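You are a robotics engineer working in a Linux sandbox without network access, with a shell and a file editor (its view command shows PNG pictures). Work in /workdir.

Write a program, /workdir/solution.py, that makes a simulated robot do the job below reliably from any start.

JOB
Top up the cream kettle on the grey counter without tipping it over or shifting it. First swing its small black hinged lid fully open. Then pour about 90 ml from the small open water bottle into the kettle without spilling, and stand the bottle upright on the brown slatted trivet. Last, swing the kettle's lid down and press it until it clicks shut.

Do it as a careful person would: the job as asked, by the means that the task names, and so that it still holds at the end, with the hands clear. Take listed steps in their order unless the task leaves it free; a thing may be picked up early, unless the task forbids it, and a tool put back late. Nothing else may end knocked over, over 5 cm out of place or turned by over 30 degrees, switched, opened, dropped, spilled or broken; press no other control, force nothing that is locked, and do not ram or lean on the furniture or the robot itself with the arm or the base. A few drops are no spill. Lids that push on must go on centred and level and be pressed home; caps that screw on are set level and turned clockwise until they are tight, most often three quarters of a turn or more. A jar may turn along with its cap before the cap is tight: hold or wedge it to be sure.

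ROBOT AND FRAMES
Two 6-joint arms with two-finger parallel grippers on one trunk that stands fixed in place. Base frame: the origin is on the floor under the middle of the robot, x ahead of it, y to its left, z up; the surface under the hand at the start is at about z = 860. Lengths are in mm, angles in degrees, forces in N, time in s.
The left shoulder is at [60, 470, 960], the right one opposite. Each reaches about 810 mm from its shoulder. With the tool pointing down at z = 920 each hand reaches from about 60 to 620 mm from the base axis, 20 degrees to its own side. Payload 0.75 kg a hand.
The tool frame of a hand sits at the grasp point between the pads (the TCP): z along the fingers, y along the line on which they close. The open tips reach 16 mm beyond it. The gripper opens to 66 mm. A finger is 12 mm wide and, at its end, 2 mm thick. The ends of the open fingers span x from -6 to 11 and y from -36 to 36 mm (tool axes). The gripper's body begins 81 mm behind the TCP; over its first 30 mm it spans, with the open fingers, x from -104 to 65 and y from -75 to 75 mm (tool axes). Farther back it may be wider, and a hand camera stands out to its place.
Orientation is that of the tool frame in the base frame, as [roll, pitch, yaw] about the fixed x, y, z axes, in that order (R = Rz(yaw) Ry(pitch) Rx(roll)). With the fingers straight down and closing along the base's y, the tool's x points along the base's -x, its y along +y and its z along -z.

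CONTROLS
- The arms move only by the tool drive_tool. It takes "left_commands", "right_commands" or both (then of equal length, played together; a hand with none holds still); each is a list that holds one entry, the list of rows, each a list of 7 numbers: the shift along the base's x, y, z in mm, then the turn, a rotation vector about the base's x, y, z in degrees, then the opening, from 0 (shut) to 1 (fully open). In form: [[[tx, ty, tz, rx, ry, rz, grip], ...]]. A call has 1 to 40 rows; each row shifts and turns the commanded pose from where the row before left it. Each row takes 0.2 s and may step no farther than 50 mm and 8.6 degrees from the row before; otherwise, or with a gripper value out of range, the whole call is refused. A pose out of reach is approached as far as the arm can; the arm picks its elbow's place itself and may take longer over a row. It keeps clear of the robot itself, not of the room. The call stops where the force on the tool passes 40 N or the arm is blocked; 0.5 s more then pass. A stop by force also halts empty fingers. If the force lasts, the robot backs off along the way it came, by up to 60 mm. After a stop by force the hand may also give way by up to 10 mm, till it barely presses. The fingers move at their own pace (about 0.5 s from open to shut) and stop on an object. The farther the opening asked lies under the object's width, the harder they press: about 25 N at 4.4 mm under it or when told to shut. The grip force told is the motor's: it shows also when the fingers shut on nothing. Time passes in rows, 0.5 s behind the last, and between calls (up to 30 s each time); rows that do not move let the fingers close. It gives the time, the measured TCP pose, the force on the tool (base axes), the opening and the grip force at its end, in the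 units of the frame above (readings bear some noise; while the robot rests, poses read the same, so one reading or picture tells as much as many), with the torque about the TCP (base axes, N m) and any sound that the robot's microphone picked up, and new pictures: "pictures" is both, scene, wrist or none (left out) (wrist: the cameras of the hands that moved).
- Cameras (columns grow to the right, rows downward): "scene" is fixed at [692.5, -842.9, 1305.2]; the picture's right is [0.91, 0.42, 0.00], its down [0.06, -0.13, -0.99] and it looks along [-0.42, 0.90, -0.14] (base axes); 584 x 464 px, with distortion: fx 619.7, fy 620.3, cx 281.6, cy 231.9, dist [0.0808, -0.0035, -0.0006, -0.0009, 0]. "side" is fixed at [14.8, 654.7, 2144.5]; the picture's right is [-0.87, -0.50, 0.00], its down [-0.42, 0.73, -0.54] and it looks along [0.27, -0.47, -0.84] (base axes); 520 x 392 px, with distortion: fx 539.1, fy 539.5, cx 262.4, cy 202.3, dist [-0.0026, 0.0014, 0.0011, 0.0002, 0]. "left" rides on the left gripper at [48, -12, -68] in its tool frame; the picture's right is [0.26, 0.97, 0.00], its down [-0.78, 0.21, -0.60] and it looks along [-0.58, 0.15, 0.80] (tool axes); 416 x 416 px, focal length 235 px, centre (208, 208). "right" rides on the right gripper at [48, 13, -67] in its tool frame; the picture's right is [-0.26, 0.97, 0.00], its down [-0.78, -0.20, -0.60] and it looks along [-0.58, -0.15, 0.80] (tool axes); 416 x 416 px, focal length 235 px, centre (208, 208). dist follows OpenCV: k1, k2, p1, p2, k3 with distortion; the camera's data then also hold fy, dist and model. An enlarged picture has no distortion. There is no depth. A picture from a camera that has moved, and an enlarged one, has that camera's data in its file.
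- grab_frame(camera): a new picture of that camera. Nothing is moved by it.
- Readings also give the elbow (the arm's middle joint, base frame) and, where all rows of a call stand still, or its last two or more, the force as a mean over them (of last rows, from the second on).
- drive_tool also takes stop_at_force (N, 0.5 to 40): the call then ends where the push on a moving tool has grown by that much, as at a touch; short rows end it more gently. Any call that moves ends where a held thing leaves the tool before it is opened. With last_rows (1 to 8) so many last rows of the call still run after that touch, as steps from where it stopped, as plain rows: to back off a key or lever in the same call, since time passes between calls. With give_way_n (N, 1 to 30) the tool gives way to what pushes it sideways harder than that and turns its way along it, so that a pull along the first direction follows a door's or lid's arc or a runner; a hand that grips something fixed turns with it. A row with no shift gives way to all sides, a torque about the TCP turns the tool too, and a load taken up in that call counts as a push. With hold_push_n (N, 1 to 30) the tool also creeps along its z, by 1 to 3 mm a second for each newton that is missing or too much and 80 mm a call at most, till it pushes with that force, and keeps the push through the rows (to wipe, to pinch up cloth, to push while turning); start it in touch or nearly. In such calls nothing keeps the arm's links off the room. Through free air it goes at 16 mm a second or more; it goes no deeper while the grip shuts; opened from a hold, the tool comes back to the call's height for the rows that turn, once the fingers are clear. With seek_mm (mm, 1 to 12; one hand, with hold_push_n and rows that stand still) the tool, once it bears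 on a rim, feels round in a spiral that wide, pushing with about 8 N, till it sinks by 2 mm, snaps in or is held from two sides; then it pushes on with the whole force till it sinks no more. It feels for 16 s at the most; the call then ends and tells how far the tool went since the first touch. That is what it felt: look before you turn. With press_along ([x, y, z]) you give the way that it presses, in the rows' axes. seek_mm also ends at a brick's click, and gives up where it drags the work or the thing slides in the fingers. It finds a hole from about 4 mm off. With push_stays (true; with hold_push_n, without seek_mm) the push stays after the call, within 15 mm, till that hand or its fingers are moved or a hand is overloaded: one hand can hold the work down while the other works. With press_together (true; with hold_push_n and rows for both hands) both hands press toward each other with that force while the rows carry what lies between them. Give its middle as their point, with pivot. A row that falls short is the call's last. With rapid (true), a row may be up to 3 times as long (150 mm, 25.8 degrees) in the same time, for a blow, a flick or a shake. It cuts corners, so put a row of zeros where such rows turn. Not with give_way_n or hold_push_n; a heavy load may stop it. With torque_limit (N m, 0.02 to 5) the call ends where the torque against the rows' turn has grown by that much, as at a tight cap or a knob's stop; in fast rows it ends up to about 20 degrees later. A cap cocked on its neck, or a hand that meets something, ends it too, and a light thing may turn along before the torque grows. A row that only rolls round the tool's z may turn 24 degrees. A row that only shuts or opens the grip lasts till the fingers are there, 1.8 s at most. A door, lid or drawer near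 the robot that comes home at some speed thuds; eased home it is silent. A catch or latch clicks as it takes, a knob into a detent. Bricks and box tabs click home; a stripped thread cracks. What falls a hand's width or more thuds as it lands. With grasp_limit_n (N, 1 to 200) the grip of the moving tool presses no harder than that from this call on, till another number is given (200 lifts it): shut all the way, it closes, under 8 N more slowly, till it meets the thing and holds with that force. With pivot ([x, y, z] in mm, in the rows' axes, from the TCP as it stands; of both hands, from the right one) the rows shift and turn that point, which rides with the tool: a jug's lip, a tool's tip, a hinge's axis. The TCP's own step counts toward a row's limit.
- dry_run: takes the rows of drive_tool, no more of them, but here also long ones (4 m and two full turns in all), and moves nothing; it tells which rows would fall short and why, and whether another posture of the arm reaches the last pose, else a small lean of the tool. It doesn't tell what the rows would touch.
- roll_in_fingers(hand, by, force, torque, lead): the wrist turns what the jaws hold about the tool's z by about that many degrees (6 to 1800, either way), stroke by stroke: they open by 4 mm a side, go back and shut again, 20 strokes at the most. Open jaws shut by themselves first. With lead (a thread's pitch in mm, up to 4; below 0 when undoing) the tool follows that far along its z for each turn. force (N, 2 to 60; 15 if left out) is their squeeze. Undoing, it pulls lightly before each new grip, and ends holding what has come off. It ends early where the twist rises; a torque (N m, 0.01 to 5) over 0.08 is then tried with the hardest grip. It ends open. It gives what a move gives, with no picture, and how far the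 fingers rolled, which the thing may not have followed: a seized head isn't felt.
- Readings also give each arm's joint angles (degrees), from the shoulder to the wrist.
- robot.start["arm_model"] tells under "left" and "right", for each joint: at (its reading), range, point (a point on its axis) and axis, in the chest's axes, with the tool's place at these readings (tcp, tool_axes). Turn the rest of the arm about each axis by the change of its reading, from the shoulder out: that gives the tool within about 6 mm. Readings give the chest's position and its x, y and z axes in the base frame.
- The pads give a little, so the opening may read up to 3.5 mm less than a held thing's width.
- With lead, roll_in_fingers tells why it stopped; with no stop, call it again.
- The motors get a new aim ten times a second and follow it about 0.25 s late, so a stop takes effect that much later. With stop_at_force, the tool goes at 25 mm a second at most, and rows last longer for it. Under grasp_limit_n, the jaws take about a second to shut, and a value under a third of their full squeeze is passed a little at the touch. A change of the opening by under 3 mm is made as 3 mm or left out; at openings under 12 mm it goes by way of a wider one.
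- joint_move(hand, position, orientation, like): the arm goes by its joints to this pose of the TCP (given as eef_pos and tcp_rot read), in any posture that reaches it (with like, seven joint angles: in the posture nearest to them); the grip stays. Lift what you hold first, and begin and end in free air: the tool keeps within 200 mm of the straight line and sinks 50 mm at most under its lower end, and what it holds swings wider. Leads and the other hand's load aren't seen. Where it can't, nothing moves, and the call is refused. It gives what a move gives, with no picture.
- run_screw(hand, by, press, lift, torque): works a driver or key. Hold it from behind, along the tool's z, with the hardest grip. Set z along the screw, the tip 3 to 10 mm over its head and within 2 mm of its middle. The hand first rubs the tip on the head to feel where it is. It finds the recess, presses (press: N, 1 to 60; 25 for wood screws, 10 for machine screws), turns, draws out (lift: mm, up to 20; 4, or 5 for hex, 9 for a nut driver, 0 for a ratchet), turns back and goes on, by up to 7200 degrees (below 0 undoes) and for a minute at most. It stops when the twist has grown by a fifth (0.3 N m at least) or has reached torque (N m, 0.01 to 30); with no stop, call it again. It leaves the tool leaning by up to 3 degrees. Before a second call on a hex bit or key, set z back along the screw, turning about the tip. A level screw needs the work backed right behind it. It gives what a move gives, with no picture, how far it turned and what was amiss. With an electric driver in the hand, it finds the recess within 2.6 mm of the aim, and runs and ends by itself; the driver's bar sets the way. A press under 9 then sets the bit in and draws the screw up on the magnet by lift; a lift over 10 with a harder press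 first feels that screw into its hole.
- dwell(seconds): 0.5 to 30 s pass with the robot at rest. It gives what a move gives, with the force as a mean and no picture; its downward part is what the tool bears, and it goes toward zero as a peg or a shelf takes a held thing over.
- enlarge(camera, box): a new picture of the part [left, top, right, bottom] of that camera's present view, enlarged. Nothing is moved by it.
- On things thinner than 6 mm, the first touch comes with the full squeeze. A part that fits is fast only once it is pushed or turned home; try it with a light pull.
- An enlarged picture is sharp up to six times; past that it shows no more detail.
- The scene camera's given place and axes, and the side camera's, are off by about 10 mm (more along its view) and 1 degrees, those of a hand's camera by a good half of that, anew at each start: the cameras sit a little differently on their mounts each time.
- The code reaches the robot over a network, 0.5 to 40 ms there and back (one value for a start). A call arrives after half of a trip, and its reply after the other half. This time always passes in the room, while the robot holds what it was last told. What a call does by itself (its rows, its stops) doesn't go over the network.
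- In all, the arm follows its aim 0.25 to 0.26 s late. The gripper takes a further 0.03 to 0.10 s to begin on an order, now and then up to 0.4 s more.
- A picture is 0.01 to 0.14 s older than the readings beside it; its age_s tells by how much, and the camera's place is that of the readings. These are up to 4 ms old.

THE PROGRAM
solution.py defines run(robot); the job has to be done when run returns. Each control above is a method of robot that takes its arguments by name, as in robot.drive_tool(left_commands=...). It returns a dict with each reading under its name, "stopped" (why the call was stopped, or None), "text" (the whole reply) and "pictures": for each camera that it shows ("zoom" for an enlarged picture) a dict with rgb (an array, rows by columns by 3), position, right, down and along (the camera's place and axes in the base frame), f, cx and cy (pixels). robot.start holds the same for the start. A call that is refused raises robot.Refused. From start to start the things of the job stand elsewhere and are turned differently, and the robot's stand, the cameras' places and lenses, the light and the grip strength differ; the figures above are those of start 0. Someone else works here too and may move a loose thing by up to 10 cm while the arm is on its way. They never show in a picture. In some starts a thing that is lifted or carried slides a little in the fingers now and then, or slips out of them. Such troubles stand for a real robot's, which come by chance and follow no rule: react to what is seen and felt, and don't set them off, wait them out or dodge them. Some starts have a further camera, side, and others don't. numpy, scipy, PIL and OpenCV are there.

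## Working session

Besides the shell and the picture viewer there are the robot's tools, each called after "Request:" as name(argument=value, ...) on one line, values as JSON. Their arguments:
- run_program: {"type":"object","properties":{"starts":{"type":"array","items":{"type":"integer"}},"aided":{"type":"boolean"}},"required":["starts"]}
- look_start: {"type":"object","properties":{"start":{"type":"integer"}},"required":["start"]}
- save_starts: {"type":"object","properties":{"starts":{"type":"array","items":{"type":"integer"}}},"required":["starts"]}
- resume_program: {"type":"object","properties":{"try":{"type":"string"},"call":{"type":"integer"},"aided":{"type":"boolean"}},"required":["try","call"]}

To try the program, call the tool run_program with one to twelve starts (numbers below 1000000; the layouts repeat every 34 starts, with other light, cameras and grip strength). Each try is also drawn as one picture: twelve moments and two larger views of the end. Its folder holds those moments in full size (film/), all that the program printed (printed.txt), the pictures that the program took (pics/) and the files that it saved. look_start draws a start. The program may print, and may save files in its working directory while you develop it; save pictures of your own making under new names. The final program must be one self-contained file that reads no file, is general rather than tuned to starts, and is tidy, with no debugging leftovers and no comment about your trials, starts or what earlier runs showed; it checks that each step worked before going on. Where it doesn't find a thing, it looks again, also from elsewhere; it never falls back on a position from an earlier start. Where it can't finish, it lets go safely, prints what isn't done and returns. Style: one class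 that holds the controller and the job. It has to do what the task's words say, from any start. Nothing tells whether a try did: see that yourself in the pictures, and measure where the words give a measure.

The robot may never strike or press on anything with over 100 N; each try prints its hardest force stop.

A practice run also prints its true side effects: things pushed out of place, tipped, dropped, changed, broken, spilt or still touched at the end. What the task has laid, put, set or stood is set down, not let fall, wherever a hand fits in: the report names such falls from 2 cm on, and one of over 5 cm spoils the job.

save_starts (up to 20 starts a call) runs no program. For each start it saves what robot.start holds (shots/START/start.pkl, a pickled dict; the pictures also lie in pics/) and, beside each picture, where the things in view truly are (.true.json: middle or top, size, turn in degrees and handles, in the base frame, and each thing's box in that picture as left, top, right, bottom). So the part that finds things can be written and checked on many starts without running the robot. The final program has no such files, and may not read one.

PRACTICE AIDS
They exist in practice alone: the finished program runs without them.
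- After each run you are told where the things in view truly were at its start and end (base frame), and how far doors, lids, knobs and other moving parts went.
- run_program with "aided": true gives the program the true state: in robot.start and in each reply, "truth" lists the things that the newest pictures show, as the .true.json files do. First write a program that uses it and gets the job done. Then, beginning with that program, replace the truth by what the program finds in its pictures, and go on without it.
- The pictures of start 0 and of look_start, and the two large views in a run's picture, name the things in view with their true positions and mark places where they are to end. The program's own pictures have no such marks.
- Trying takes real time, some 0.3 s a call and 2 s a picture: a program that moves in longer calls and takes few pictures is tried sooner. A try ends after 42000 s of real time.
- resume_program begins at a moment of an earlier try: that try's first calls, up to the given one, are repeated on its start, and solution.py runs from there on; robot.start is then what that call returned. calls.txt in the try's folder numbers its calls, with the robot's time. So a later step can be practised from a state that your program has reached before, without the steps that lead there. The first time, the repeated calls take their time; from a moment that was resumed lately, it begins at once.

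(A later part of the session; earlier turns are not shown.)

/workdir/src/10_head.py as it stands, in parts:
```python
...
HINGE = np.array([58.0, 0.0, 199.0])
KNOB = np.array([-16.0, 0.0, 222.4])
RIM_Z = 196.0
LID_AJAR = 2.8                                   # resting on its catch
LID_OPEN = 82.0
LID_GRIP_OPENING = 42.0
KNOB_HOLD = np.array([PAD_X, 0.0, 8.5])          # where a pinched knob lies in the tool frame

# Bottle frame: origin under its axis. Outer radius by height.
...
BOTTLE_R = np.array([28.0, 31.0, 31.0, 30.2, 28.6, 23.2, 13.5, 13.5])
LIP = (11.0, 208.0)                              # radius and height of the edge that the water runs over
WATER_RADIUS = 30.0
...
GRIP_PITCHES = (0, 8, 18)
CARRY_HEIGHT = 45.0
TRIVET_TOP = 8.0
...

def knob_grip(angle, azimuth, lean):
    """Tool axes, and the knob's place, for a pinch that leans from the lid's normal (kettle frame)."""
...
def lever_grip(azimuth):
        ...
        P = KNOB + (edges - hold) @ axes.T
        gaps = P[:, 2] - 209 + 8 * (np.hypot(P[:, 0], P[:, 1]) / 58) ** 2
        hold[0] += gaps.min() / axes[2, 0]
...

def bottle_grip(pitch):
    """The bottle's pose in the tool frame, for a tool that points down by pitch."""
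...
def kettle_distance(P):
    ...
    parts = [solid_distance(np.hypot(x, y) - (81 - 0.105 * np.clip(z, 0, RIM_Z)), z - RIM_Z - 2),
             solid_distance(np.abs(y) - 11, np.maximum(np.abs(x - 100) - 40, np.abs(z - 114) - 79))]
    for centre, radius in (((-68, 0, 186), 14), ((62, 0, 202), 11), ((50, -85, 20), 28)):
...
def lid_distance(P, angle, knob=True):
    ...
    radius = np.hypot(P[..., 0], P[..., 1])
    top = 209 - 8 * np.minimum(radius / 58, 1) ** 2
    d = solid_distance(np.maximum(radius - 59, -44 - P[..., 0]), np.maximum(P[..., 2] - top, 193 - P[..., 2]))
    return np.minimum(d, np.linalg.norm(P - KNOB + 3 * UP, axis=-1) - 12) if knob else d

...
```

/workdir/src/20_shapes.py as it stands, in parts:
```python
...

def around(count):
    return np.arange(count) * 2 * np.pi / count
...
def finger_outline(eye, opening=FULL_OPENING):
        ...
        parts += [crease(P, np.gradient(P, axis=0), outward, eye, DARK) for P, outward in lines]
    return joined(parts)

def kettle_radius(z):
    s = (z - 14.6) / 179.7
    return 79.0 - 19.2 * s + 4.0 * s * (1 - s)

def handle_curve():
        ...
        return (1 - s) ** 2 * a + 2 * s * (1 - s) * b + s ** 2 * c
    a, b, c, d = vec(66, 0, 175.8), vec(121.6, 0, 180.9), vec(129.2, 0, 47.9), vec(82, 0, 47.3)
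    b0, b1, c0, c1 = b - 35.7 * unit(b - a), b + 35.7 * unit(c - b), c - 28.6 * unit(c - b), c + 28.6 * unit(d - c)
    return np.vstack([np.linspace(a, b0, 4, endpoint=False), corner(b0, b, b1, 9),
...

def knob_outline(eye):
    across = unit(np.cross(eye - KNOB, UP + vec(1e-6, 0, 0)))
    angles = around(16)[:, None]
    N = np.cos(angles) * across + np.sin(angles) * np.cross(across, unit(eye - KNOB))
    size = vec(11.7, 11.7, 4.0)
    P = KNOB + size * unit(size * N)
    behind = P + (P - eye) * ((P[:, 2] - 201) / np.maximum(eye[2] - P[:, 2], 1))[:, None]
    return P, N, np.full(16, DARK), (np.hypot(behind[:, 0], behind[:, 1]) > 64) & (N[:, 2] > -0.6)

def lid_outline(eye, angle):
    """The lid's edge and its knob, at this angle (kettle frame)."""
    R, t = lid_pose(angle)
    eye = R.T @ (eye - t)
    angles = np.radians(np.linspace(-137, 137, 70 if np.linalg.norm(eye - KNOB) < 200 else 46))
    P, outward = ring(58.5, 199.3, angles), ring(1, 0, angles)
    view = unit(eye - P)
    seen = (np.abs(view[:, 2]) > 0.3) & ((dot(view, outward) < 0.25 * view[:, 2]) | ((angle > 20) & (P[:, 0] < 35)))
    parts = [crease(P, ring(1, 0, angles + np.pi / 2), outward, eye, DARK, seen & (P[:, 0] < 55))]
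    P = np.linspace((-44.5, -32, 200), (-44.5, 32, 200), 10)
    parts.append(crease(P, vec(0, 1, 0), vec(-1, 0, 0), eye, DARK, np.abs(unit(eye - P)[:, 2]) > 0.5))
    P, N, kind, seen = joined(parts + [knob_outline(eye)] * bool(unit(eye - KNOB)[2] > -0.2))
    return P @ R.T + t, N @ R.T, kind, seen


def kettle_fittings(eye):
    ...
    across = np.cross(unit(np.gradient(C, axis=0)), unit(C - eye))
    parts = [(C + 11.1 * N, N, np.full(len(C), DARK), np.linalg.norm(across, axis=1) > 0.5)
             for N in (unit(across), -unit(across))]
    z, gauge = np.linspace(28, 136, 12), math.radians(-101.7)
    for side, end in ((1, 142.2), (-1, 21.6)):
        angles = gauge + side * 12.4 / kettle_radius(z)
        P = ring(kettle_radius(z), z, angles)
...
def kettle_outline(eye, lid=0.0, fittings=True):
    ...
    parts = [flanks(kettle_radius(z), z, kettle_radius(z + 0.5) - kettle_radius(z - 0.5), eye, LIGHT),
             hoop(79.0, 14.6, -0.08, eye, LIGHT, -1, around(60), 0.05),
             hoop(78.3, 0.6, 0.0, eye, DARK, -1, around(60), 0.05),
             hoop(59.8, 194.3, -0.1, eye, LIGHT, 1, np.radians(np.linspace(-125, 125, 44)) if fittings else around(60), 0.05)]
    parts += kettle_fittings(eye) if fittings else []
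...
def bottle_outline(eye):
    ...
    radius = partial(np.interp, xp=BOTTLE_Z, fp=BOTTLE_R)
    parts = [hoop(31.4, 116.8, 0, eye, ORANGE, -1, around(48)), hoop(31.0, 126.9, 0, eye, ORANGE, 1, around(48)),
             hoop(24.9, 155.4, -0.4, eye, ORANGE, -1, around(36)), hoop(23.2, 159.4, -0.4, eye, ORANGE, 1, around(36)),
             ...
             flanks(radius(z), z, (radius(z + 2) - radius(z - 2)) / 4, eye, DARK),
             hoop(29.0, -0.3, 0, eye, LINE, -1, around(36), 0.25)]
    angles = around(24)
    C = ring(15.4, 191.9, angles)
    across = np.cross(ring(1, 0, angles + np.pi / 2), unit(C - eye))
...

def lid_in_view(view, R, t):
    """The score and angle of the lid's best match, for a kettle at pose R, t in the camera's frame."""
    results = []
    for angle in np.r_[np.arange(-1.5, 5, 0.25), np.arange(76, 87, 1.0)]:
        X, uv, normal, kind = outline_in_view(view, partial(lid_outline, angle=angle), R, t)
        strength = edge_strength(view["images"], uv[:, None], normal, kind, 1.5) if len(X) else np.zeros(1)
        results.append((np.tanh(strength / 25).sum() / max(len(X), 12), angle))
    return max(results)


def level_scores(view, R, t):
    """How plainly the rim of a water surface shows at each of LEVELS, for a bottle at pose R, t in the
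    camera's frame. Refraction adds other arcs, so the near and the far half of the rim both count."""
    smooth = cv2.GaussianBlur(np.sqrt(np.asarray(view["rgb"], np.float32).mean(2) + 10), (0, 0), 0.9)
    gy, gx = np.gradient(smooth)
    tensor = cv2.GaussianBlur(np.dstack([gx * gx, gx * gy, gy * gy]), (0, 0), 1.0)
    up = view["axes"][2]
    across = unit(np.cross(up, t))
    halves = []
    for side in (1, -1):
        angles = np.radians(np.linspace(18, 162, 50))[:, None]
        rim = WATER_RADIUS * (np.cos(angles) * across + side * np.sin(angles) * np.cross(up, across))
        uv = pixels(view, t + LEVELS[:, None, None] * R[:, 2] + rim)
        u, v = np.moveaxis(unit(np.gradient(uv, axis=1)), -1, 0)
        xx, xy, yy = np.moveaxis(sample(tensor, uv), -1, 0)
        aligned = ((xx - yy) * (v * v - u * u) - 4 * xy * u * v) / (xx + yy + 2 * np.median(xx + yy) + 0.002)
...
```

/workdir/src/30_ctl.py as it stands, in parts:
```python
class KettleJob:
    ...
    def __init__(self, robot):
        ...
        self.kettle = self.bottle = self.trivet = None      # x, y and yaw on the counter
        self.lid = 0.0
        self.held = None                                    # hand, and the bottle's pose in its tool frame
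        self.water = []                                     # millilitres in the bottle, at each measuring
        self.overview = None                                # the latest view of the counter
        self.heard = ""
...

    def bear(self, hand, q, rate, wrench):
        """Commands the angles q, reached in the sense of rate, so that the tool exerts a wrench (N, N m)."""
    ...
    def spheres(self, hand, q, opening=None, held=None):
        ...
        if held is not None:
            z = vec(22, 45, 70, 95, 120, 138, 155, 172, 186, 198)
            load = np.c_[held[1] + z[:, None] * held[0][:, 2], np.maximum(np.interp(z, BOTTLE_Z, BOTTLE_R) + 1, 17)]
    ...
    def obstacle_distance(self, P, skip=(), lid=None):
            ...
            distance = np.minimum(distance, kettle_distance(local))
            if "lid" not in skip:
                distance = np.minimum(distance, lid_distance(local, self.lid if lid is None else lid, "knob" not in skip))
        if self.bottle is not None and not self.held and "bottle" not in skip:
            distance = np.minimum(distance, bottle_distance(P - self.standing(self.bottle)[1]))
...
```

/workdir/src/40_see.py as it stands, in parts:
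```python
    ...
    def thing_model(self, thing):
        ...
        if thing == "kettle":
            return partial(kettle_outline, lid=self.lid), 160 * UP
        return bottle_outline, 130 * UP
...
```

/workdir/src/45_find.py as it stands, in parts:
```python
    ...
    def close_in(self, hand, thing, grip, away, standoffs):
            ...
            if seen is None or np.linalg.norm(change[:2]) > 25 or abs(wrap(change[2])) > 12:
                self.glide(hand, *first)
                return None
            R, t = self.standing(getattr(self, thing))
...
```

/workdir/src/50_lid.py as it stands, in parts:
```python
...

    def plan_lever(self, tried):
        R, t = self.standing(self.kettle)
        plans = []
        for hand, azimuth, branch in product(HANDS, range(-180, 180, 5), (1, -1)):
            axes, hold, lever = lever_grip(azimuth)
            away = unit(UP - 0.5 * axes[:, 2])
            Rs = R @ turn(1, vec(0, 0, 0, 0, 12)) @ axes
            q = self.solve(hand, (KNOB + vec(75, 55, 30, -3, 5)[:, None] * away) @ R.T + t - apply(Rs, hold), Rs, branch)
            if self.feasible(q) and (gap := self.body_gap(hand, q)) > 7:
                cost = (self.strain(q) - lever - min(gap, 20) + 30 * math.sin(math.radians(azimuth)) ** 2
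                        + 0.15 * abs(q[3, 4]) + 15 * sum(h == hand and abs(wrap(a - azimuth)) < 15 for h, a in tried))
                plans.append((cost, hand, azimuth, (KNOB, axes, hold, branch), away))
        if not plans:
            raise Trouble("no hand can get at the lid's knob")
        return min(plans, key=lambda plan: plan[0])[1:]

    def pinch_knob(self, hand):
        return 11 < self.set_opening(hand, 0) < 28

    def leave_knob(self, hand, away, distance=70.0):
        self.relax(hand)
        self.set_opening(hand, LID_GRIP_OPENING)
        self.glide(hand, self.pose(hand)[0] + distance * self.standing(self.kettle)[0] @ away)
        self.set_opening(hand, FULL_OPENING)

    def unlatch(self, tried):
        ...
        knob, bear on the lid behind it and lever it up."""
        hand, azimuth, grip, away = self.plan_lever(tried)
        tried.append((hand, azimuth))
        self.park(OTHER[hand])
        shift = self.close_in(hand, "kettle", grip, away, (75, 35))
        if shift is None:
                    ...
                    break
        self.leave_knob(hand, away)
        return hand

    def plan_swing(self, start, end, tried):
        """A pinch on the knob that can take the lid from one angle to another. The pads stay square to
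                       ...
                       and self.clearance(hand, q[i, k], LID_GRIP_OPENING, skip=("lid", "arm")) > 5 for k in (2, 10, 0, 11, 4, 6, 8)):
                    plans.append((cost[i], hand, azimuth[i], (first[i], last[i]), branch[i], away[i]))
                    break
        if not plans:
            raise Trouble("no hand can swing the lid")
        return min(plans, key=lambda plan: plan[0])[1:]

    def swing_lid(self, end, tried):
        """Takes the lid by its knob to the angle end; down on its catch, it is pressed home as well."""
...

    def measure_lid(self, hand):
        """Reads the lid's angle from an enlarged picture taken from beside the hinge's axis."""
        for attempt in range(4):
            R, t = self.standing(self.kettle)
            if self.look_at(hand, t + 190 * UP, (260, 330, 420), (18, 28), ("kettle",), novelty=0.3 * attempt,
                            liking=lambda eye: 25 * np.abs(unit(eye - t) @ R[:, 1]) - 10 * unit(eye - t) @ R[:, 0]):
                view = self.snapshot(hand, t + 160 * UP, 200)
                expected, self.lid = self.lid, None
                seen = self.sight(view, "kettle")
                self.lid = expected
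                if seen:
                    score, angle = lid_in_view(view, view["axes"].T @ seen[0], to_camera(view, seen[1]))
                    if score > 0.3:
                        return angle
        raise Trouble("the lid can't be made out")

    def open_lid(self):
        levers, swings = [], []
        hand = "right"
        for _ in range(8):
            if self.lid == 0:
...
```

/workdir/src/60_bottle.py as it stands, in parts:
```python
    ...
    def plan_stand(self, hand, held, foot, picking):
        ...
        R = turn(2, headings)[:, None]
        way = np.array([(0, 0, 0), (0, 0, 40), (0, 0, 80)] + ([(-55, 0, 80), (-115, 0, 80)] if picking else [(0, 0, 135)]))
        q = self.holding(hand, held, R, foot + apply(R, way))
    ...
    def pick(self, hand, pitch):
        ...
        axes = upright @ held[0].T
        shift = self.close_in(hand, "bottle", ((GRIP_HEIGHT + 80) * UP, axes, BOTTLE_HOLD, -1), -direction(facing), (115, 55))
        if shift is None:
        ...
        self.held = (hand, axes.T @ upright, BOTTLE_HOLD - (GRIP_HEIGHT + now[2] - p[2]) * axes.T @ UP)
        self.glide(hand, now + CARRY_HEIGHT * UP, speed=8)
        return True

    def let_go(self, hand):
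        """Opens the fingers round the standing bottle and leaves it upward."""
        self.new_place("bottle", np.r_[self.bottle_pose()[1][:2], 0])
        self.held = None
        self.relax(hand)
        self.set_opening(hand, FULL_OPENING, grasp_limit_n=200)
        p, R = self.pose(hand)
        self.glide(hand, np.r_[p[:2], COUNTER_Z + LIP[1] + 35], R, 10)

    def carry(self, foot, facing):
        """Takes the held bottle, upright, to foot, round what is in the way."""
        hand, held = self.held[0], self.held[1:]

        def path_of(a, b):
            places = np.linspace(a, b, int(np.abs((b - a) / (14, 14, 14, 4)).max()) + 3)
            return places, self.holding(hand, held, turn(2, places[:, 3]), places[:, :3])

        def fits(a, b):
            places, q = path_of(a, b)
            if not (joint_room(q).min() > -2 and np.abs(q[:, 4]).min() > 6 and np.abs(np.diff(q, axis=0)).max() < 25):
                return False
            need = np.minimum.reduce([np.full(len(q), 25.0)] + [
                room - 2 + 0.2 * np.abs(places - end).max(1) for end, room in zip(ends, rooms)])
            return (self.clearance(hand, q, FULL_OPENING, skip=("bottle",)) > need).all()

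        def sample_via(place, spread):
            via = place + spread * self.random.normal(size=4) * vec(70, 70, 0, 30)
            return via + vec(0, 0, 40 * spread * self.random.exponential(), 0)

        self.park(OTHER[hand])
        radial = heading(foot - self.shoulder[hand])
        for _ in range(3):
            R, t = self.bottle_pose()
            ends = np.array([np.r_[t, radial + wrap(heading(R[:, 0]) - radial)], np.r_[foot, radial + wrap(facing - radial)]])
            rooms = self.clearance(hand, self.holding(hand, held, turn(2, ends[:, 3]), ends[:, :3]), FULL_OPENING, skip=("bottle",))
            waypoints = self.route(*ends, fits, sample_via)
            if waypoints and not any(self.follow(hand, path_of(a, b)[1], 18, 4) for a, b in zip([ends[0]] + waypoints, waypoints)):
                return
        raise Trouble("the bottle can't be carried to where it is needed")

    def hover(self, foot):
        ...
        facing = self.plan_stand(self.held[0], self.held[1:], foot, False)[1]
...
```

View /tmp/m.png

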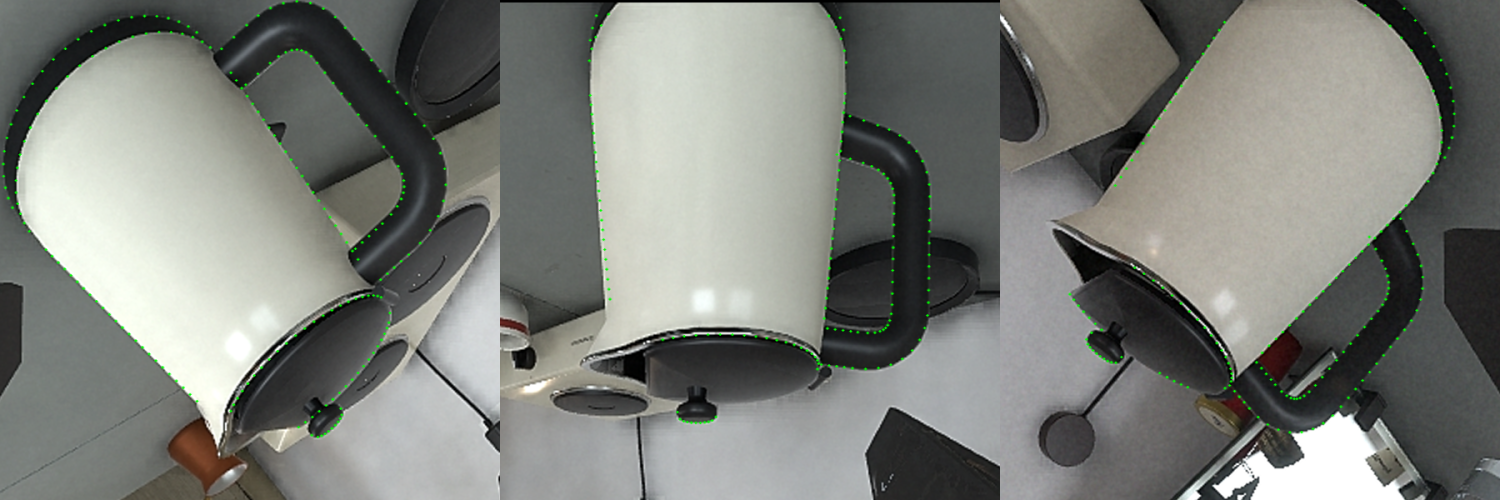

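```bash
cd /workdir; cp -r src /tmp/src_a; python3 - <<'E'
import re
def sub(f,a,b,n=1):
    s=open(f).read(); assert s.count(a)>=1,(f,a); assert n==0 or s.count(a)==n,(f,a,s.count(a)); open(f,'w').write(s.replace(a,b))
def subdef(f,name,new,ind=''):
    s=open(f).read(); m=re.search(r'^%sdef %s\(.*?(?=^%s(?:def |@|# -----)|\Z)'%(ind,name,ind),s,re.S|re.M); assert m,name
    tail=m.group(0)[len(m.group(0).rstrip('\n')):]
    open(f,'w').write(s[:m.start()]+new.strip('\n')+tail+s[m.end():])
H,S,C,SEE,F,L,B='src/10_head.py','src/20_shapes.py','src/30_ctl.py','src/40_see.py','src/45_find.py','src/50_lid.py','src/60_bottle.py'
sub(H,'KNOB = np.array([-16.0, 0.0, 222.4])\n','KNOB = np.array([-12.7, 0.0, 219.1])\nLID_FRONT = -42.3                                # its straight edge behind the spout\n')
sub(H,'CARRY_HEIGHT = 45.0','CARRY_HEIGHT = 35.0')
sub(H,'LIP = (11.0','LABEL = (31.3, 116.8)                            # radius and height of its lower edge\nLIP = (11.0')
sub(H,'''def knob_grip(''','''def lid_top(radius):
    return 206 - 8 * np.minimum(radius / 58, 1) ** 2


def knob_grip(''')
sub(H,'gaps = P[:, 2] - 209 + 8 * (np.hypot(P[:, 0], P[:, 1]) / 58) ** 2','gaps = np.where(np.hypot(P[:, 0], P[:, 1]) < 60, P[:, 2] - lid_top(np.hypot(P[:, 0], P[:, 1])), 99)')
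sub(H,'''    top = 209 - 8 * np.minimum(radius / 58, 1) ** 2
    d = solid_distance(np.maximum(radius - 59, -44 - P[..., 0]), np.maximum(P[..., 2] - top, 193 - P[..., 2]))
''','''    d = solid_distance(np.maximum(radius - 59, LID_FRONT - P[..., 0]), np.maximum(P[..., 2] - lid_top(radius), 193 - P[..., 2]))
''')
sub(H,'np.abs(z - 114) - 79','np.abs(z - 108) - 85')
sub(H,'''def bottle_grip(''','''def hook_path(start, end, yaw, pitch, side):
    """A way to swing the lid with the open fingers, one above the other. The lower one goes in at the
    spout and bears the lid; the upper one draws the open lid forward. Returns the lid's angles, the lower
    fingertip's places and the tool's axes (kettle frame), and that tip's place in the tool frame."""
    length = HINGE[0] - LID_FRONT
    # The lid's angle, the tip's place along the lid from its hinge and across it, the tool's pitch.
    keys = [(LID_AJAR, length + 10, 14, 38), (LID_AJAR, length + 7, -7, 38), (LID_AJAR, length - 9, -11, 38), (25, 88, -3, 32)]
    if end > start:
        keys += [(55, 80, -3, pitch - 6), (end - 1.5 - 4 * math.sin(math.radians(abs(yaw))), 72, -3, pitch - 15)]
    else:
        reach = length - 12 - FULL_OPENING * math.sin(math.radians(start - pitch))
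        keys += [(45, 68, -3, 24), (start - 17, reach, -8, pitch - 15), (start, reach, -8, pitch), (start, reach + 14, -8, pitch)]
        keys.reverse()
    angle, along, across, pitches = np.vstack([keys[:1]] + [np.linspace(a, b, 6)[1:] for a, b in zip(keys, keys[1:])]).T
    tips = HINGE + apply(turn(1, angle), np.c_[-along, 0 * along, across])
    return angle, tips, turn(2, yaw) @ turn(1, 90.0 + pitches) @ turn(2, 90.0 * side), vec(PAD_X, side * FULL_OPENING / 2, 16.7)


def bottle_grip(''')
# shapes
sub(S,'''def around(count):''','''def tube(centre, radius, thickness, angles, eye, kind):
    """The outer contour of a level ring with a rounded edge."""
    C = centre + ring(radius, 0, angles)
    across = np.cross(ring(1, 0, angles + np.pi / 2), unit(C - eye))
    N = unit(across) * np.where(dot(across, ring(1, 0, angles)) < 0, -1, 1)[:, None]
    return C + thickness * N, N, np.full(len(C), kind), np.linalg.norm(across, axis=1) > 0.2


def around(count):''')
sub(S,'79.0 - 19.2 * s + 4.0 * s * (1 - s)','79.5 - 20.2 * s + 3.1 * s * (1 - s)')
sub(S,'vec(66, 0, 175.8), vec(121.6, 0, 180.9), vec(129.2, 0, 47.9), vec(82, 0, 47.3)','vec(66, 0, 174.8), vec(120.8, 0, 179.6), vec(128.6, 0, 44.8), vec(82, 0, 33.3)')
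sub(S,'35.7','35.2',2); sub(S,'28.6 * unit','29.4 * unit',2)
subdef(S,'knob_outline','''
def knob_outline(eye):
    """The part of the knob's contour that doesn't lie before the equally dark lid."""
    P, N, kind, seen = tube(KNOB, 8.0, 3.6, around(20), eye, DARK)
    behind = P + (P - eye) * ((P[:, 2] - 201) / np.maximum(eye[2] - P[:, 2], 1))[:, None]
    return P, N, kind, (np.hypot(behind[:, 0], behind[:, 1]) > 64) & (N[:, 2] > -0.6) & (unit(eye - KNOB)[2] > -0.2)
''')
subdef(S,'lid_outline','''
def lid_outline(eye, angle):
    """The lid's edge and its knob, at this angle (kettle frame)."""
    R, t = lid_pose(angle)
    eye = R.T @ (eye - t)
    angles = np.radians(np.linspace(-137, 137, 70 if np.linalg.norm(eye - KNOB) < 200 else 46))
    P, N, kind, seen = tube(196.4 * UP, 57.4, 1.2, angles, eye, DARK)
    view = unit(eye - P)
    far = (dot(view, ring(1, 0, angles)) < 0.25 * view[:, 2]) | ((angle > 20) & (P[:, 0] < 35))
    edge = P, N, kind, seen & far & (np.abs(view[:, 2]) > 0.24) & (P[:, 0] < 55)
    P = np.linspace((LID_FRONT, -32, 197.6), (LID_FRONT, 32, 197.6), 10)
    front = crease(P, vec(0, 1, 0), vec(-1, 0, 0), eye, DARK, np.abs(unit(eye - P)[:, 2]) > 0.5)
    P, N, kind, seen = joined([edge, front, knob_outline(eye)])
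    return P @ R.T + t, N @ R.T, kind, seen
''')
sub(S,'C + 11.1 * N','C + 10.9 * N'); sub(S,'np.linspace(28, 136, 12), math.radians(-101.7)','np.linspace(37, 136, 12), math.radians(-102.2)')
sub(S,'((1, 142.2), (-1, 21.6))','((1, 142.6), (-1, 31.0))'); sub(S,'side * 12.4','side * 12.2')
sub(S,'hoop(79.0, 14.6,','hoop(79.5, 13.1,'); sub(S,'hoop(78.3, 0.6,','hoop(79.3, -0.2,'); sub(S,'hoop(59.8, 194.3,','hoop(59.2, 192.6,')
s=open(S).read(); a=s.index("    angles = around(24)\n    C = ring(15.4"); b=s.index("    return joined(parts)",a)
s=s[:a]+s[b:]; s=s.replace("hoop(29.0, -0.3, 0, eye, LINE, -1, around(36), 0.25)]","hoop(29.0, -0.3, 0, eye, LINE, -1, around(36), 0.25), tube(191.9 * UP, 15.4, 1.3, around(24), eye, ORANGE)]").replace("hoop(31.4, 116.8, 0,","hoop(*LABEL, 0,"); open(S,'w').write(s)
subdef(S,'lid_in_view','''
def lid_in_view(view, R, t):
    """The score and angle of the lid's best match, for a kettle at pose R, t in the camera's frame."""
    results = []
    for angle in np.r_[np.arange(-2, 5, 0.25), np.arange(76, 87, 1.0)]:
        X, uv, normal, kind = outline_in_view(view, partial(lid_outline, angle=angle), R, t)
        strength = edge_strength(view["images"], uv[:, None], normal, kind, 1.0) if len(X) else np.zeros(1)
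        results.append((np.tanh(strength / 30).sum() / max(len(X), 12), angle))
    return max(results)


def slide_in_view(view, R, t):
    """The score and length of the best match for how far a bottle has slid down from the pose R, t in
    the camera's frame. The holding hand's camera sees the label's far edge from below, through the wall."""
    def far_edge(eye):
        P = ring(*LABEL, around(60))
        return crease(P, ring(1, 0, around(60) + np.pi / 2), -UP, eye, DARK, dot(ring(1, 0, around(60)), unit(eye - P)) < -0.25)

    images, results = {DARK: -np.log(view["images"][LIGHT] + 8)}, []
    for slide in np.arange(-10, 62, 0.5):
        X, uv, normal, kind = outline_in_view(view, far_edge, R, t - slide * R[:, 2])
        strength = edge_strength(images, uv[:, None], normal, kind, 3.0) if len(X) else np.zeros(1)
        results.append((np.tanh(strength / 0.4).sum() / max(len(X), 12), slide))
    return max(results)
''')
sub(C,'z = vec(22, 45, 70, 95, 120, 138, 155, 172, 186, 198)','z = vec(40, 60, 80, 100, 120, 138, 155, 172, 186, 198)')
sub(C,"        self.overview = None","        self.tilts = []                                     # of the bottle, at each helping\n        self.overview = None")
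sub(C,'''    def bear(''','''    def retreat(self, hand, p):
        """A straight move away from things. Friction in a stretched arm may pass for a push, so it goes on."""
        if all(self.glide(hand, p) for _ in range(3)):
            raise Trouble(f"the {hand} hand is caught")

    def bear(''')
sub(F,'self.glide(hand, *first)\n','self.retreat(hand, first[0])\n')
# lid
subdef(L,'plan_lever','''
    def plan_lever(self, tried):
        R, t = self.standing(self.kettle)
        plans = []
        for hand, azimuth, branch, standoff in product(HANDS, range(-180, 180, 5), (1, -1), (75, 45)):
            axes, hold, lever = lever_grip(azimuth)
            away = unit(UP - 40 / standoff * axes[:, 2])
            Rs = R @ turn(1, vec(0, 0, 0, 12)) @ axes
            q = self.solve(hand, (KNOB + vec(standoff, 30, -3, 5)[:, None] * away) @ R.T + t - apply(Rs, hold), Rs, branch)
            if self.feasible(q) and (gap := self.body_gap(hand, q)) > 7:
                cost = (self.strain(q) - lever - min(gap, 20) + 30 * math.sin(math.radians(azimuth)) ** 2 - 0.4 * standoff
                        + 0.15 * abs(q[2, 4]) + 15 * sum(h == hand and abs(wrap(a - azimuth)) < 15 for h, a in tried))
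                plans.append((cost, hand, azimuth, (KNOB, axes, hold, branch), away, standoff))
        if not plans:
            raise Trouble("no hand can get at the lid's knob")
        return min(plans, key=lambda plan: plan[0])[1:]
''','    ')
sub(L,'hand, azimuth, grip, away = self.plan_lever(tried)','hand, azimuth, grip, away, standoff = self.plan_lever(tried)')
sub(L,'away, (75, 35))','away, (standoff, 35))')
sub(L,'''        self.glide(hand, self.pose(hand)[0] + distance * self.standing(self.kettle)[0] @ away)
''','''        self.retreat(hand, self.pose(hand)[0] + distance * self.standing(self.kettle)[0] @ away)
''')
sub(L,"def leave_knob(self, hand, away, distance=70.0):","def leave_knob(self, hand, away, distance):")
sub(L,"        self.leave_knob(hand, away)\n","        self.leave_knob(hand, away, standoff - 5)\n")
sub(L,"    def plan_swing(","    def plan_pinch(")
sub(L,'''                    plans.append((cost[i], hand, azimuth[i], (first[i], last[i]), branch[i], away[i]))
                    break
        if not plans:
            raise Trouble("no hand can swing the lid")
        return min(plans, key=lambda plan: plan[0])[1:]
''','''                    way = knob_grip(np.linspace(start, end, 28), azimuth[i], np.linspace(first[i], last[i], 28))
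                    plans.append((cost[i], hand, azimuth[i], partial(self.pinch_lid, hand, *way, branch[i], away[i], end)))
                    break
        return plans

    def plan_hook(self, start, end, tried):
        R, t = self.standing(self.kettle)
        plans = []
        for hand, yaw, pitch, side, branch in product(HANDS, range(-24, 25, 8), (30, 36, 42), (1, -1), (1, -1)):
            angles, tips, axes, hold = hook_path(start, end, yaw, pitch, side)
            steps = np.r_[0, 0, np.arange(0, len(tips), 5), -1]
            back = np.r_[95, 50, np.zeros(len(steps) - 3), 55][:, None]
            P = tips[steps] - apply(axes[steps], hold + back * UP)
            q = self.solve(hand, P @ R.T + t, R @ axes[steps], branch)
            if self.feasible(q) and all(self.body_gap(hand, pose, angle) > 8 for pose, angle in zip(q, angles[steps])):
                cost = (HOOK_COST + self.strain(q) + 0.5 * abs(yaw) + 0.3 * abs(pitch - 40) + 0.02 * np.abs(np.diff(q, axis=0)).sum()
                        + 15 * sum(h == hand and a == 360 + side for h, a in tried))
                plans.append((cost, hand, 360 + side, partial(self.hook_lid, hand, tips, axes, hold, branch)))
        return plans
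''')
subdef(L,'swing_lid','''
    def pinch_lid(self, hand, axes, knob, branch, away, end):
        """Takes the lid by its knob along a way; down on its catch, it is pressed home as well."""
        shift = self.close_in(hand, "kettle", (knob[0], axes[0], KNOB_HOLD, branch), away[0], (70, 35))
        if shift is None:
            return
        R, t = self.standing(self.kettle)
        P, axes = (knob - apply(axes, KNOB_HOLD)) @ R.T + t + shift, R @ axes
        self.set_opening(hand, LID_GRIP_OPENING)
        self.glide(hand, P[0] + 10 * R @ away[0], axes[0], within=1.5)
        self.glide(hand, P[0], axes[0], 5, within=1.5)
        path = self.solve(hand, P, axes)
        if joint_room(path).min() < -4 or not self.pinch_knob(hand):
            return self.leave_knob(hand, away[0], 65)
        self.work_along(hand, path[1:], 6)
        if end < LID_AJAR:
            self.press_home(hand)
        self.leave_knob(hand, away[1], 40)

    def hook_lid(self, hand, tips, axes, hold, branch):
        """Takes the lid by its front edge along a way."""
        shift = self.close_in(hand, "kettle", (tips[0], axes[0], hold, branch), -axes[0, :, 2], (95, 50))
        if shift is None:
            return
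        R, t = self.standing(self.kettle)
        P, axes = (tips - apply(axes, hold)) @ R.T + t + shift, R @ axes
        path = self.solve(hand, P, axes)
        if joint_room(path).min() > -4:
            self.glide(hand, P[0], axes[0], 8, within=1.0)
            self.work_along(hand, path[1:], 5)
        p, now = self.pose(hand)
        self.retreat(hand, p - 55 * now[:, 2])

    def work_along(self, hand, path, speed):
        """Follows a path; after a stop it tries once more from where it has got to."""
        if self.follow(hand, path, speed, learn=False):
            self.follow(hand, path[np.abs(path - self.angles(hand)).max(1).argmin():], speed, learn=False)

    def swing_lid(self, end, tried):
        """Swings the lid to the angle end, by its knob or, where that is hard to reach, by its edge."""
        plans = self.plan_pinch(self.lid, end, tried) + (self.plan_hook(self.lid, end, tried) if abs(end - self.lid) > 45 else [])
        if not plans:
            raise Trouble("no hand can swing the lid")
        _, hand, manner, action = min(plans, key=lambda plan: plan[0])
        tried.append((hand, manner))
        self.park(OTHER[hand])
        action()
        return hand
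''','    ')
subdef(L,'measure_lid','''
    def measure_lid(self, hand):
        """Reads the lid's angle from enlarged pictures taken from beside the hinge's axis."""
        self.lid, readings = None, []
        for attempt in range(5):
            R, t = self.standing(self.kettle)
            if self.look_at(hand, t + 190 * UP, (280, 350, 430), (14, 20), ("kettle",), novelty=0.2 + 0.3 * attempt,
                            liking=lambda eye: 30 * np.abs(unit(eye - t) @ R[:, 1]) - 10 * unit(eye - t) @ R[:, 0]):
                view = self.snapshot(hand, t + 140 * UP, 190)
                seen = self.sight(view, "kettle")
                if seen:
                    readings.append(lid_in_view(view, view["axes"].T @ seen[0], to_camera(view, seen[1])))
                    if readings[-1][0] > 0.6 and abs(readings[-1][1] - LID_AJAR / 2) > 0.7:
                        break
        score, best = max(readings, default=(0, 0))
        if score < 0.25:
            raise Trouble("the lid can't be made out")
        scores, angles = np.array([reading for reading in readings if abs(reading[1] - best) < 10]).T
        return np.average(angles, weights=scores ** 2)
''','    ')
sub(H,'LID_GRIP_OPENING = 42.0\n','LID_GRIP_OPENING = 42.0\nHOOK_COST = 30.0                                 # of swinging the lid by its edge rather than its knob\n')
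sub(SEE,'return partial(kettle_outline, lid=self.lid), 160 * UP','return partial(kettle_outline, lid=self.lid), 160 * UP')
sub(C,'''            if "lid" not in skip:
                distance = np.minimum(distance, lid_distance(local, self.lid if lid is None else lid, "knob" not in skip))
''','''            angles = [lid] if lid is not None else [self.lid] if self.lid is not None else [LID_AJAR, LID_OPEN]
            for angle in angles * ("lid" not in skip):
                distance = np.minimum(distance, lid_distance(local, angle))
''')
sub(C,"        self.lid = 0.0\n","        self.lid = 0.0                                      # its angle; None while that is in doubt\n")
# bottle
sub(B,"[(-55, 0, 80), (-115, 0, 80)]","[(-55, 0, 64), (-115, 0, 46)]")
sub(B,"-direction(facing), (115, 55))","-direction(facing) - 0.3 * UP, (115, 55))")
sub(B,'''        self.glide(hand, now + CARRY_HEIGHT * UP, speed=8)
        return True
''','''        self.glide(hand, now + CARRY_HEIGHT * UP, speed=8)
        self.check_hold()
        return True

    def grip_height(self):
        return (BOTTLE_HOLD - self.held[2]) @ self.held[1][:, 2]

    def check_hold(self):
        """Looks whether the upright bottle has slid in the fingers, and if so raises it again by as much."""
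        hand, R, t = self.held
        axes, eye = self.mount[hand]
        score, slide = slide_in_view(self.snapshot(hand), axes.T @ R, axes.T @ (t - eye))
        width = self.reading[hand + "_opening"]
        if width < 46:
            score, slide = 1, np.interp(-width / 2 - 2, -BOTTLE_R[2:-1], BOTTLE_Z[2:-1]) - self.grip_height()
        if score < 0.6 or slide < 3.5:
            return False
        self.held = (hand, R, t - slide * R[:, 2])
        if self.bottle_pose()[1][2] < COUNTER_Z + TRIVET_TOP + 4:
            raise Slipped
        self.glide(hand, self.pose(hand)[0] + slide * UP, speed=8)
        return True
''')
sub(B,'''        p, R = self.pose(hand)
        self.glide(hand, np.r_[p[:2], COUNTER_Z + LIP[1] + 35], R, 10)
''','''        p = self.pose(hand)[0]
        self.retreat(hand, np.maximum(p, (-999, -999, COUNTER_Z + LIP[1] + 35)))
''')
subdef(B,'carry','''
    def carry(self, foot, facing):
        """Takes the held bottle, upright, to foot, round what is in the way, and keeps an eye on the hold."""
        hand = self.held[0]

        def joints(places):
            return self.holding(hand, self.held[1:], turn(2, places[:, 3]), places[:, :3])

        def between(a, b):
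            return np.linspace(a, b, int(np.abs((b - a) / (14, 14, 14, 4)).max()) + 3)

        def fits(a, b):
            places = between(a, b)
            q = joints(places)
            if not (joint_room(q).min() > -2 and np.abs(q[:, 4]).min() > 6 and np.abs(np.diff(q, axis=0)).max() < 25):
                return False
            need = np.minimum.reduce([np.full(len(q), 25.0)] + [
                room - 2 + 0.2 * np.abs(places - end).max(1) for end, room in zip(ends, rooms)])
            return (self.clearance(hand, q, FULL_OPENING, skip=("bottle",)) > need).all()

        def sample_via(place, spread):
            via = place + spread * self.random.normal(size=4) * vec(70, 70, 0, 30)
            return via + 40 * max(spread - 0.7, 0) * self.random.exponential() * vec(0, 0, 1, 0)

        self.park(OTHER[hand])
        radial = heading(foot - self.shoulder[hand])
        for _ in range(6):
            R, t = self.bottle_pose()
            ends = np.array([np.r_[t, radial + wrap(heading(R[:, 0]) - radial)], np.r_[foot, radial + wrap(facing - radial)]])
            rooms = self.clearance(hand, joints(ends), FULL_OPENING, skip=("bottle",))
            waypoints = self.route(*ends, fits, sample_via)
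            if waypoints:
                path = joints(np.vstack([between(a, b)[1:] for a, b in zip([ends[0]] + waypoints, waypoints)]))
                if not any(bool(self.follow(hand, piece, 18, 4)) | self.check_hold()
                           for piece in np.array_split(path, 1 + len(path) // 12)):
                    return
        raise Trouble("the bottle can't be carried to where it is needed")
''','    ')
subdef(B,'put','''
    def put(self, foot):
        """Lowers the held bottle at foot till what is under it takes it over, and lets go."""
        hand = self.held[0]
        R = turn(2, self.hover(foot))
        self.follow(hand, self.holding(hand, self.held[1:], R, foot + np.linspace(CARRY_HEIGHT, 22, 4)[:, None] * UP), 10)
        self.check_hold()
        self.settle(hand, self.holding(hand, self.held[1:], R, foot + 20 * UP), 2.0, 3)
        for height in np.arange(16, -25, -3.0):
            q = self.holding(hand, self.held[1:], R, foot + height * UP)
            if self.follow(hand, q, 3, learn=False) and height < 6 or self.bottle_pose()[1][2] - foot[2] > height + 6:
                break
        self.let_go(hand)
''','    ')
sub(B,'(250, 320, 400, 500), (14, 22, 30)','(250, 320, 400, 500, 620, 750), (14, 22, 30)')
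sub(B,'''                    self.water.append(water_below(0, level))
                    return
        raise Trouble("the water's level can't be made out")

    def missing(self):
        return POUR_ML - self.water[0] + self.water[-1]
''','''                    self.water.append(water_below(0, level))
                    return True
        return False

    def missing(self):
        """Millilitres still to be poured, by the last measuring."""
        return POUR_ML - self.water[0] + self.water[-1]

    def poured_enough(self):
        return len(self.water) > len(self.tilts) and self.missing() < POUR_TOLERANCE

    def next_tilt(self):
        """The tilt for the next helping: a cautious one at first, then corrected by what the last one gave."""
        error, share = 0.0, 0.55
        for before, after, tilt in zip(self.water, self.water[1:], self.tilts):
            if tilt is not None:
                error = tilt - pouring_tilt(before, max(before - after, 0.0))
                share = 0.97 if before - after > 12 else max(share, 0.7)
        return min(pouring_tilt(self.water[-1], share * self.missing()) + error, MAX_TILT)
''')
subdef(B,'pour_helping','''
    def pour_helping(self, way, tilt):
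        """Tilts the bottle, lets the water run and rights it."""
        hand = self.held[0]
        self.tilts.append(None)
        if any(self.tip(way, tilt - 9) for _ in range(2)) and any(self.tip(way, tilt - 1, 1.5) for _ in range(2)):
            for _ in range(5):
                left = tilt - self.tilt()
                if left < 0.15:
                    break
                q = self.holding(hand, self.held[1:], *pour_poses(*way, vec(tilt - 0.7 * left, tilt)))
                self.send(hand, [self.command[hand] + q[1] - q[0]], 20, 5)
            self.tilts[-1] = self.tilt()
            self.call("dwell", seconds=POUR_TIME - 2)
        if not any(self.tip(way, 0.0) for _ in range(4)):
            raise Trouble("the arm was held up over the kettle")
''','    ')
subdef(B,'pour','''
    def pour(self):
        """Pours in helpings, as long as the hold is sound and the level in the held bottle can be read."""
        hand, watcher = self.held[0], OTHER[self.held[0]]
        for _ in range(8):
            way = self.plan_pour(hand, self.held[1:])[1]
            if self.poured_enough() or way is None or self.grip_height() > GRIP_HEIGHT + 25:
                return
            planned, height = self.kettle, self.grip_height()
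            self.carry(pour_poses(*way, vec(0))[1][0], way[1] + way[2])
            self.locate(watcher, "kettle")
            self.park(watcher)
            self.check_hold()
            if np.linalg.norm(self.kettle - planned) > 8 or self.grip_height() != height:
                continue
            self.pour_helping(way, self.next_tilt())
            self.check_hold()
            if not self.measure_water(watcher):
                return
''','    ')
sub(B,"        if self.missing() >= POUR_TOLERANCE:\n","        if not self.poured_enough():\n")
subdef(B,'top_up','''
    def top_up(self):
        self.locate("left", "bottle")
        failed = []
        for _ in range(10):
            if len(self.water) == len(self.tilts) and not any(self.measure_water(hand) for hand in HANDS):
                raise Trouble("the water's level can't be made out")
            grip, pours, spot = self.plan_leg(failed)
            hand = HANDS[grip // len(GRIP_PITCHES)]
            try:
                if not self.pick(hand, GRIP_PITCHES[grip % len(GRIP_PITCHES)]):
                    failed.append(grip)
                else:
                    if pours:
                        self.pour()
                    if spot is None and self.poured_enough():
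                        self.put_on_trivet()
                    else:
                        self.put(self.resting_pose("bottle")[1] if spot is None else spot)
            except Slipped:
                self.let_go(hand)
            self.locate(hand, "bottle")
            self.find_trivet(hand)
            if self.poured_enough() and np.linalg.norm((self.bottle - self.trivet)[:2]) < 30:
                return self.park(hand)
        raise Trouble("the bottle could not be handled")
''','    ')
E
cat > /tmp/p4.py <<'E'
exec(open('/workdir/dev/off.py').read()); import time
for n in range(34):
    d=KettleJob(FakeRobot(n)); d.kettle,d.bottle,d.trivet=places_of(truth_of(n)); out=[]; t0=time.time()
    try: r=d.plan_lever([]); out.append('%s %d %d'%(r[0][0],r[1],r[4]))
    except Trouble: out.append('NONE')
    for a,b in ((2.8,83),(82,1.8),(2.8,1.8)):
        s=''
        for f in (d.plan_pinch,d.plan_hook)[:1+(abs(a-b)>45)]:
            p=f(a,b,[]); 
            if p: p=min(p,key=lambda x:x[0]); s+=' %s%.0f'%(p[1][0],p[0])
            else: s+=' --'
        out.append(s)
    print(n,' |'.join(out),end=' ;; ' if n%2==0 else '\n')
print(time.time()-t0)
E
python3 /tmp/p4.py
```

```text
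0 r 15 75 | l12 r38 | l12 r45 | r-4 ;; 1 r -125 75 | r7 -- | r1 -- | r-4
2 r -45 75 | r-1 -- | r-1 r115 | r-4 ;; 3 NONE | r9 -- | r2 -- | r-4
4 r -120 75 | r1 -- | r1 -- | r-4 ;; 5 r 5 75 | -- r35 | -- r36 | r-4
6 r 130 75 | r1 -- | r1 -- | r-4 ;; 7 r -15 75 | r7 r34 | r8 r35 | r-4
8 r -10 75 | l12 r40 | l14 r71 | r-0 ;; 9 r 30 75 | r-0 r79 | r-0 r58 | r-4
10 r -20 75 | r11 r44 | r11 r47 | r-4 ;; 11 r 0 75 | -- r35 | -- r37 | r-4
12 r -125 75 | r8 -- | r8 -- | r-0 ;; 13 r -125 75 | r1 -- | r1 -- | r-4
14 r -125 75 | r2 -- | r1 -- | r-4 ;; 15 l 15 75 | r2 l51 | r3 l89 | r-3
16 r -125 75 | r10 -- | r11 -- | r3 ;; 17 l -20 75 | r18 l46 | r19 r58 | r-0
18 r -35 75 | l94 r55 | l71 r68 | r5 ;; 19 r -125 75 | r0 -- | r2 -- | r-4
20 r -5 75 | -- r37 | -- r58 | r-0 ;; 21 r 130 75 | r6 -- | r1 -- | r-4
22 l 45 75 | r1 l51 | r1 -- | r-4 ;; 23 l 125 75 | l9 -- | r17 -- | l4
24 l 10 75 | r1 l42 | r1 l68 | r-4 ;; 25 r -20 75 | r15 r42 | r15 r47 | r-4
26 r 130 75 | r17 -- | r10 -- | r3 ;; 27 r -120 75 | r9 -- | r9 -- | r3
28 l 35 75 | r12 l52 | r10 l62 | r2 ;; 29 r -45 75 | r11 -- | r11 r135 | r1
30 r 10 75 | -- r35 | -- r36 | r-4 ;; 31 r -15 75 | r-0 r47 | r-0 r46 | r-4
32 r -5 75 | l3 r35 | l7 r42 | r-4 ;; 33 r -15 75 | l22 r44 | l33 r78 | r1
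2.049088478088379
```

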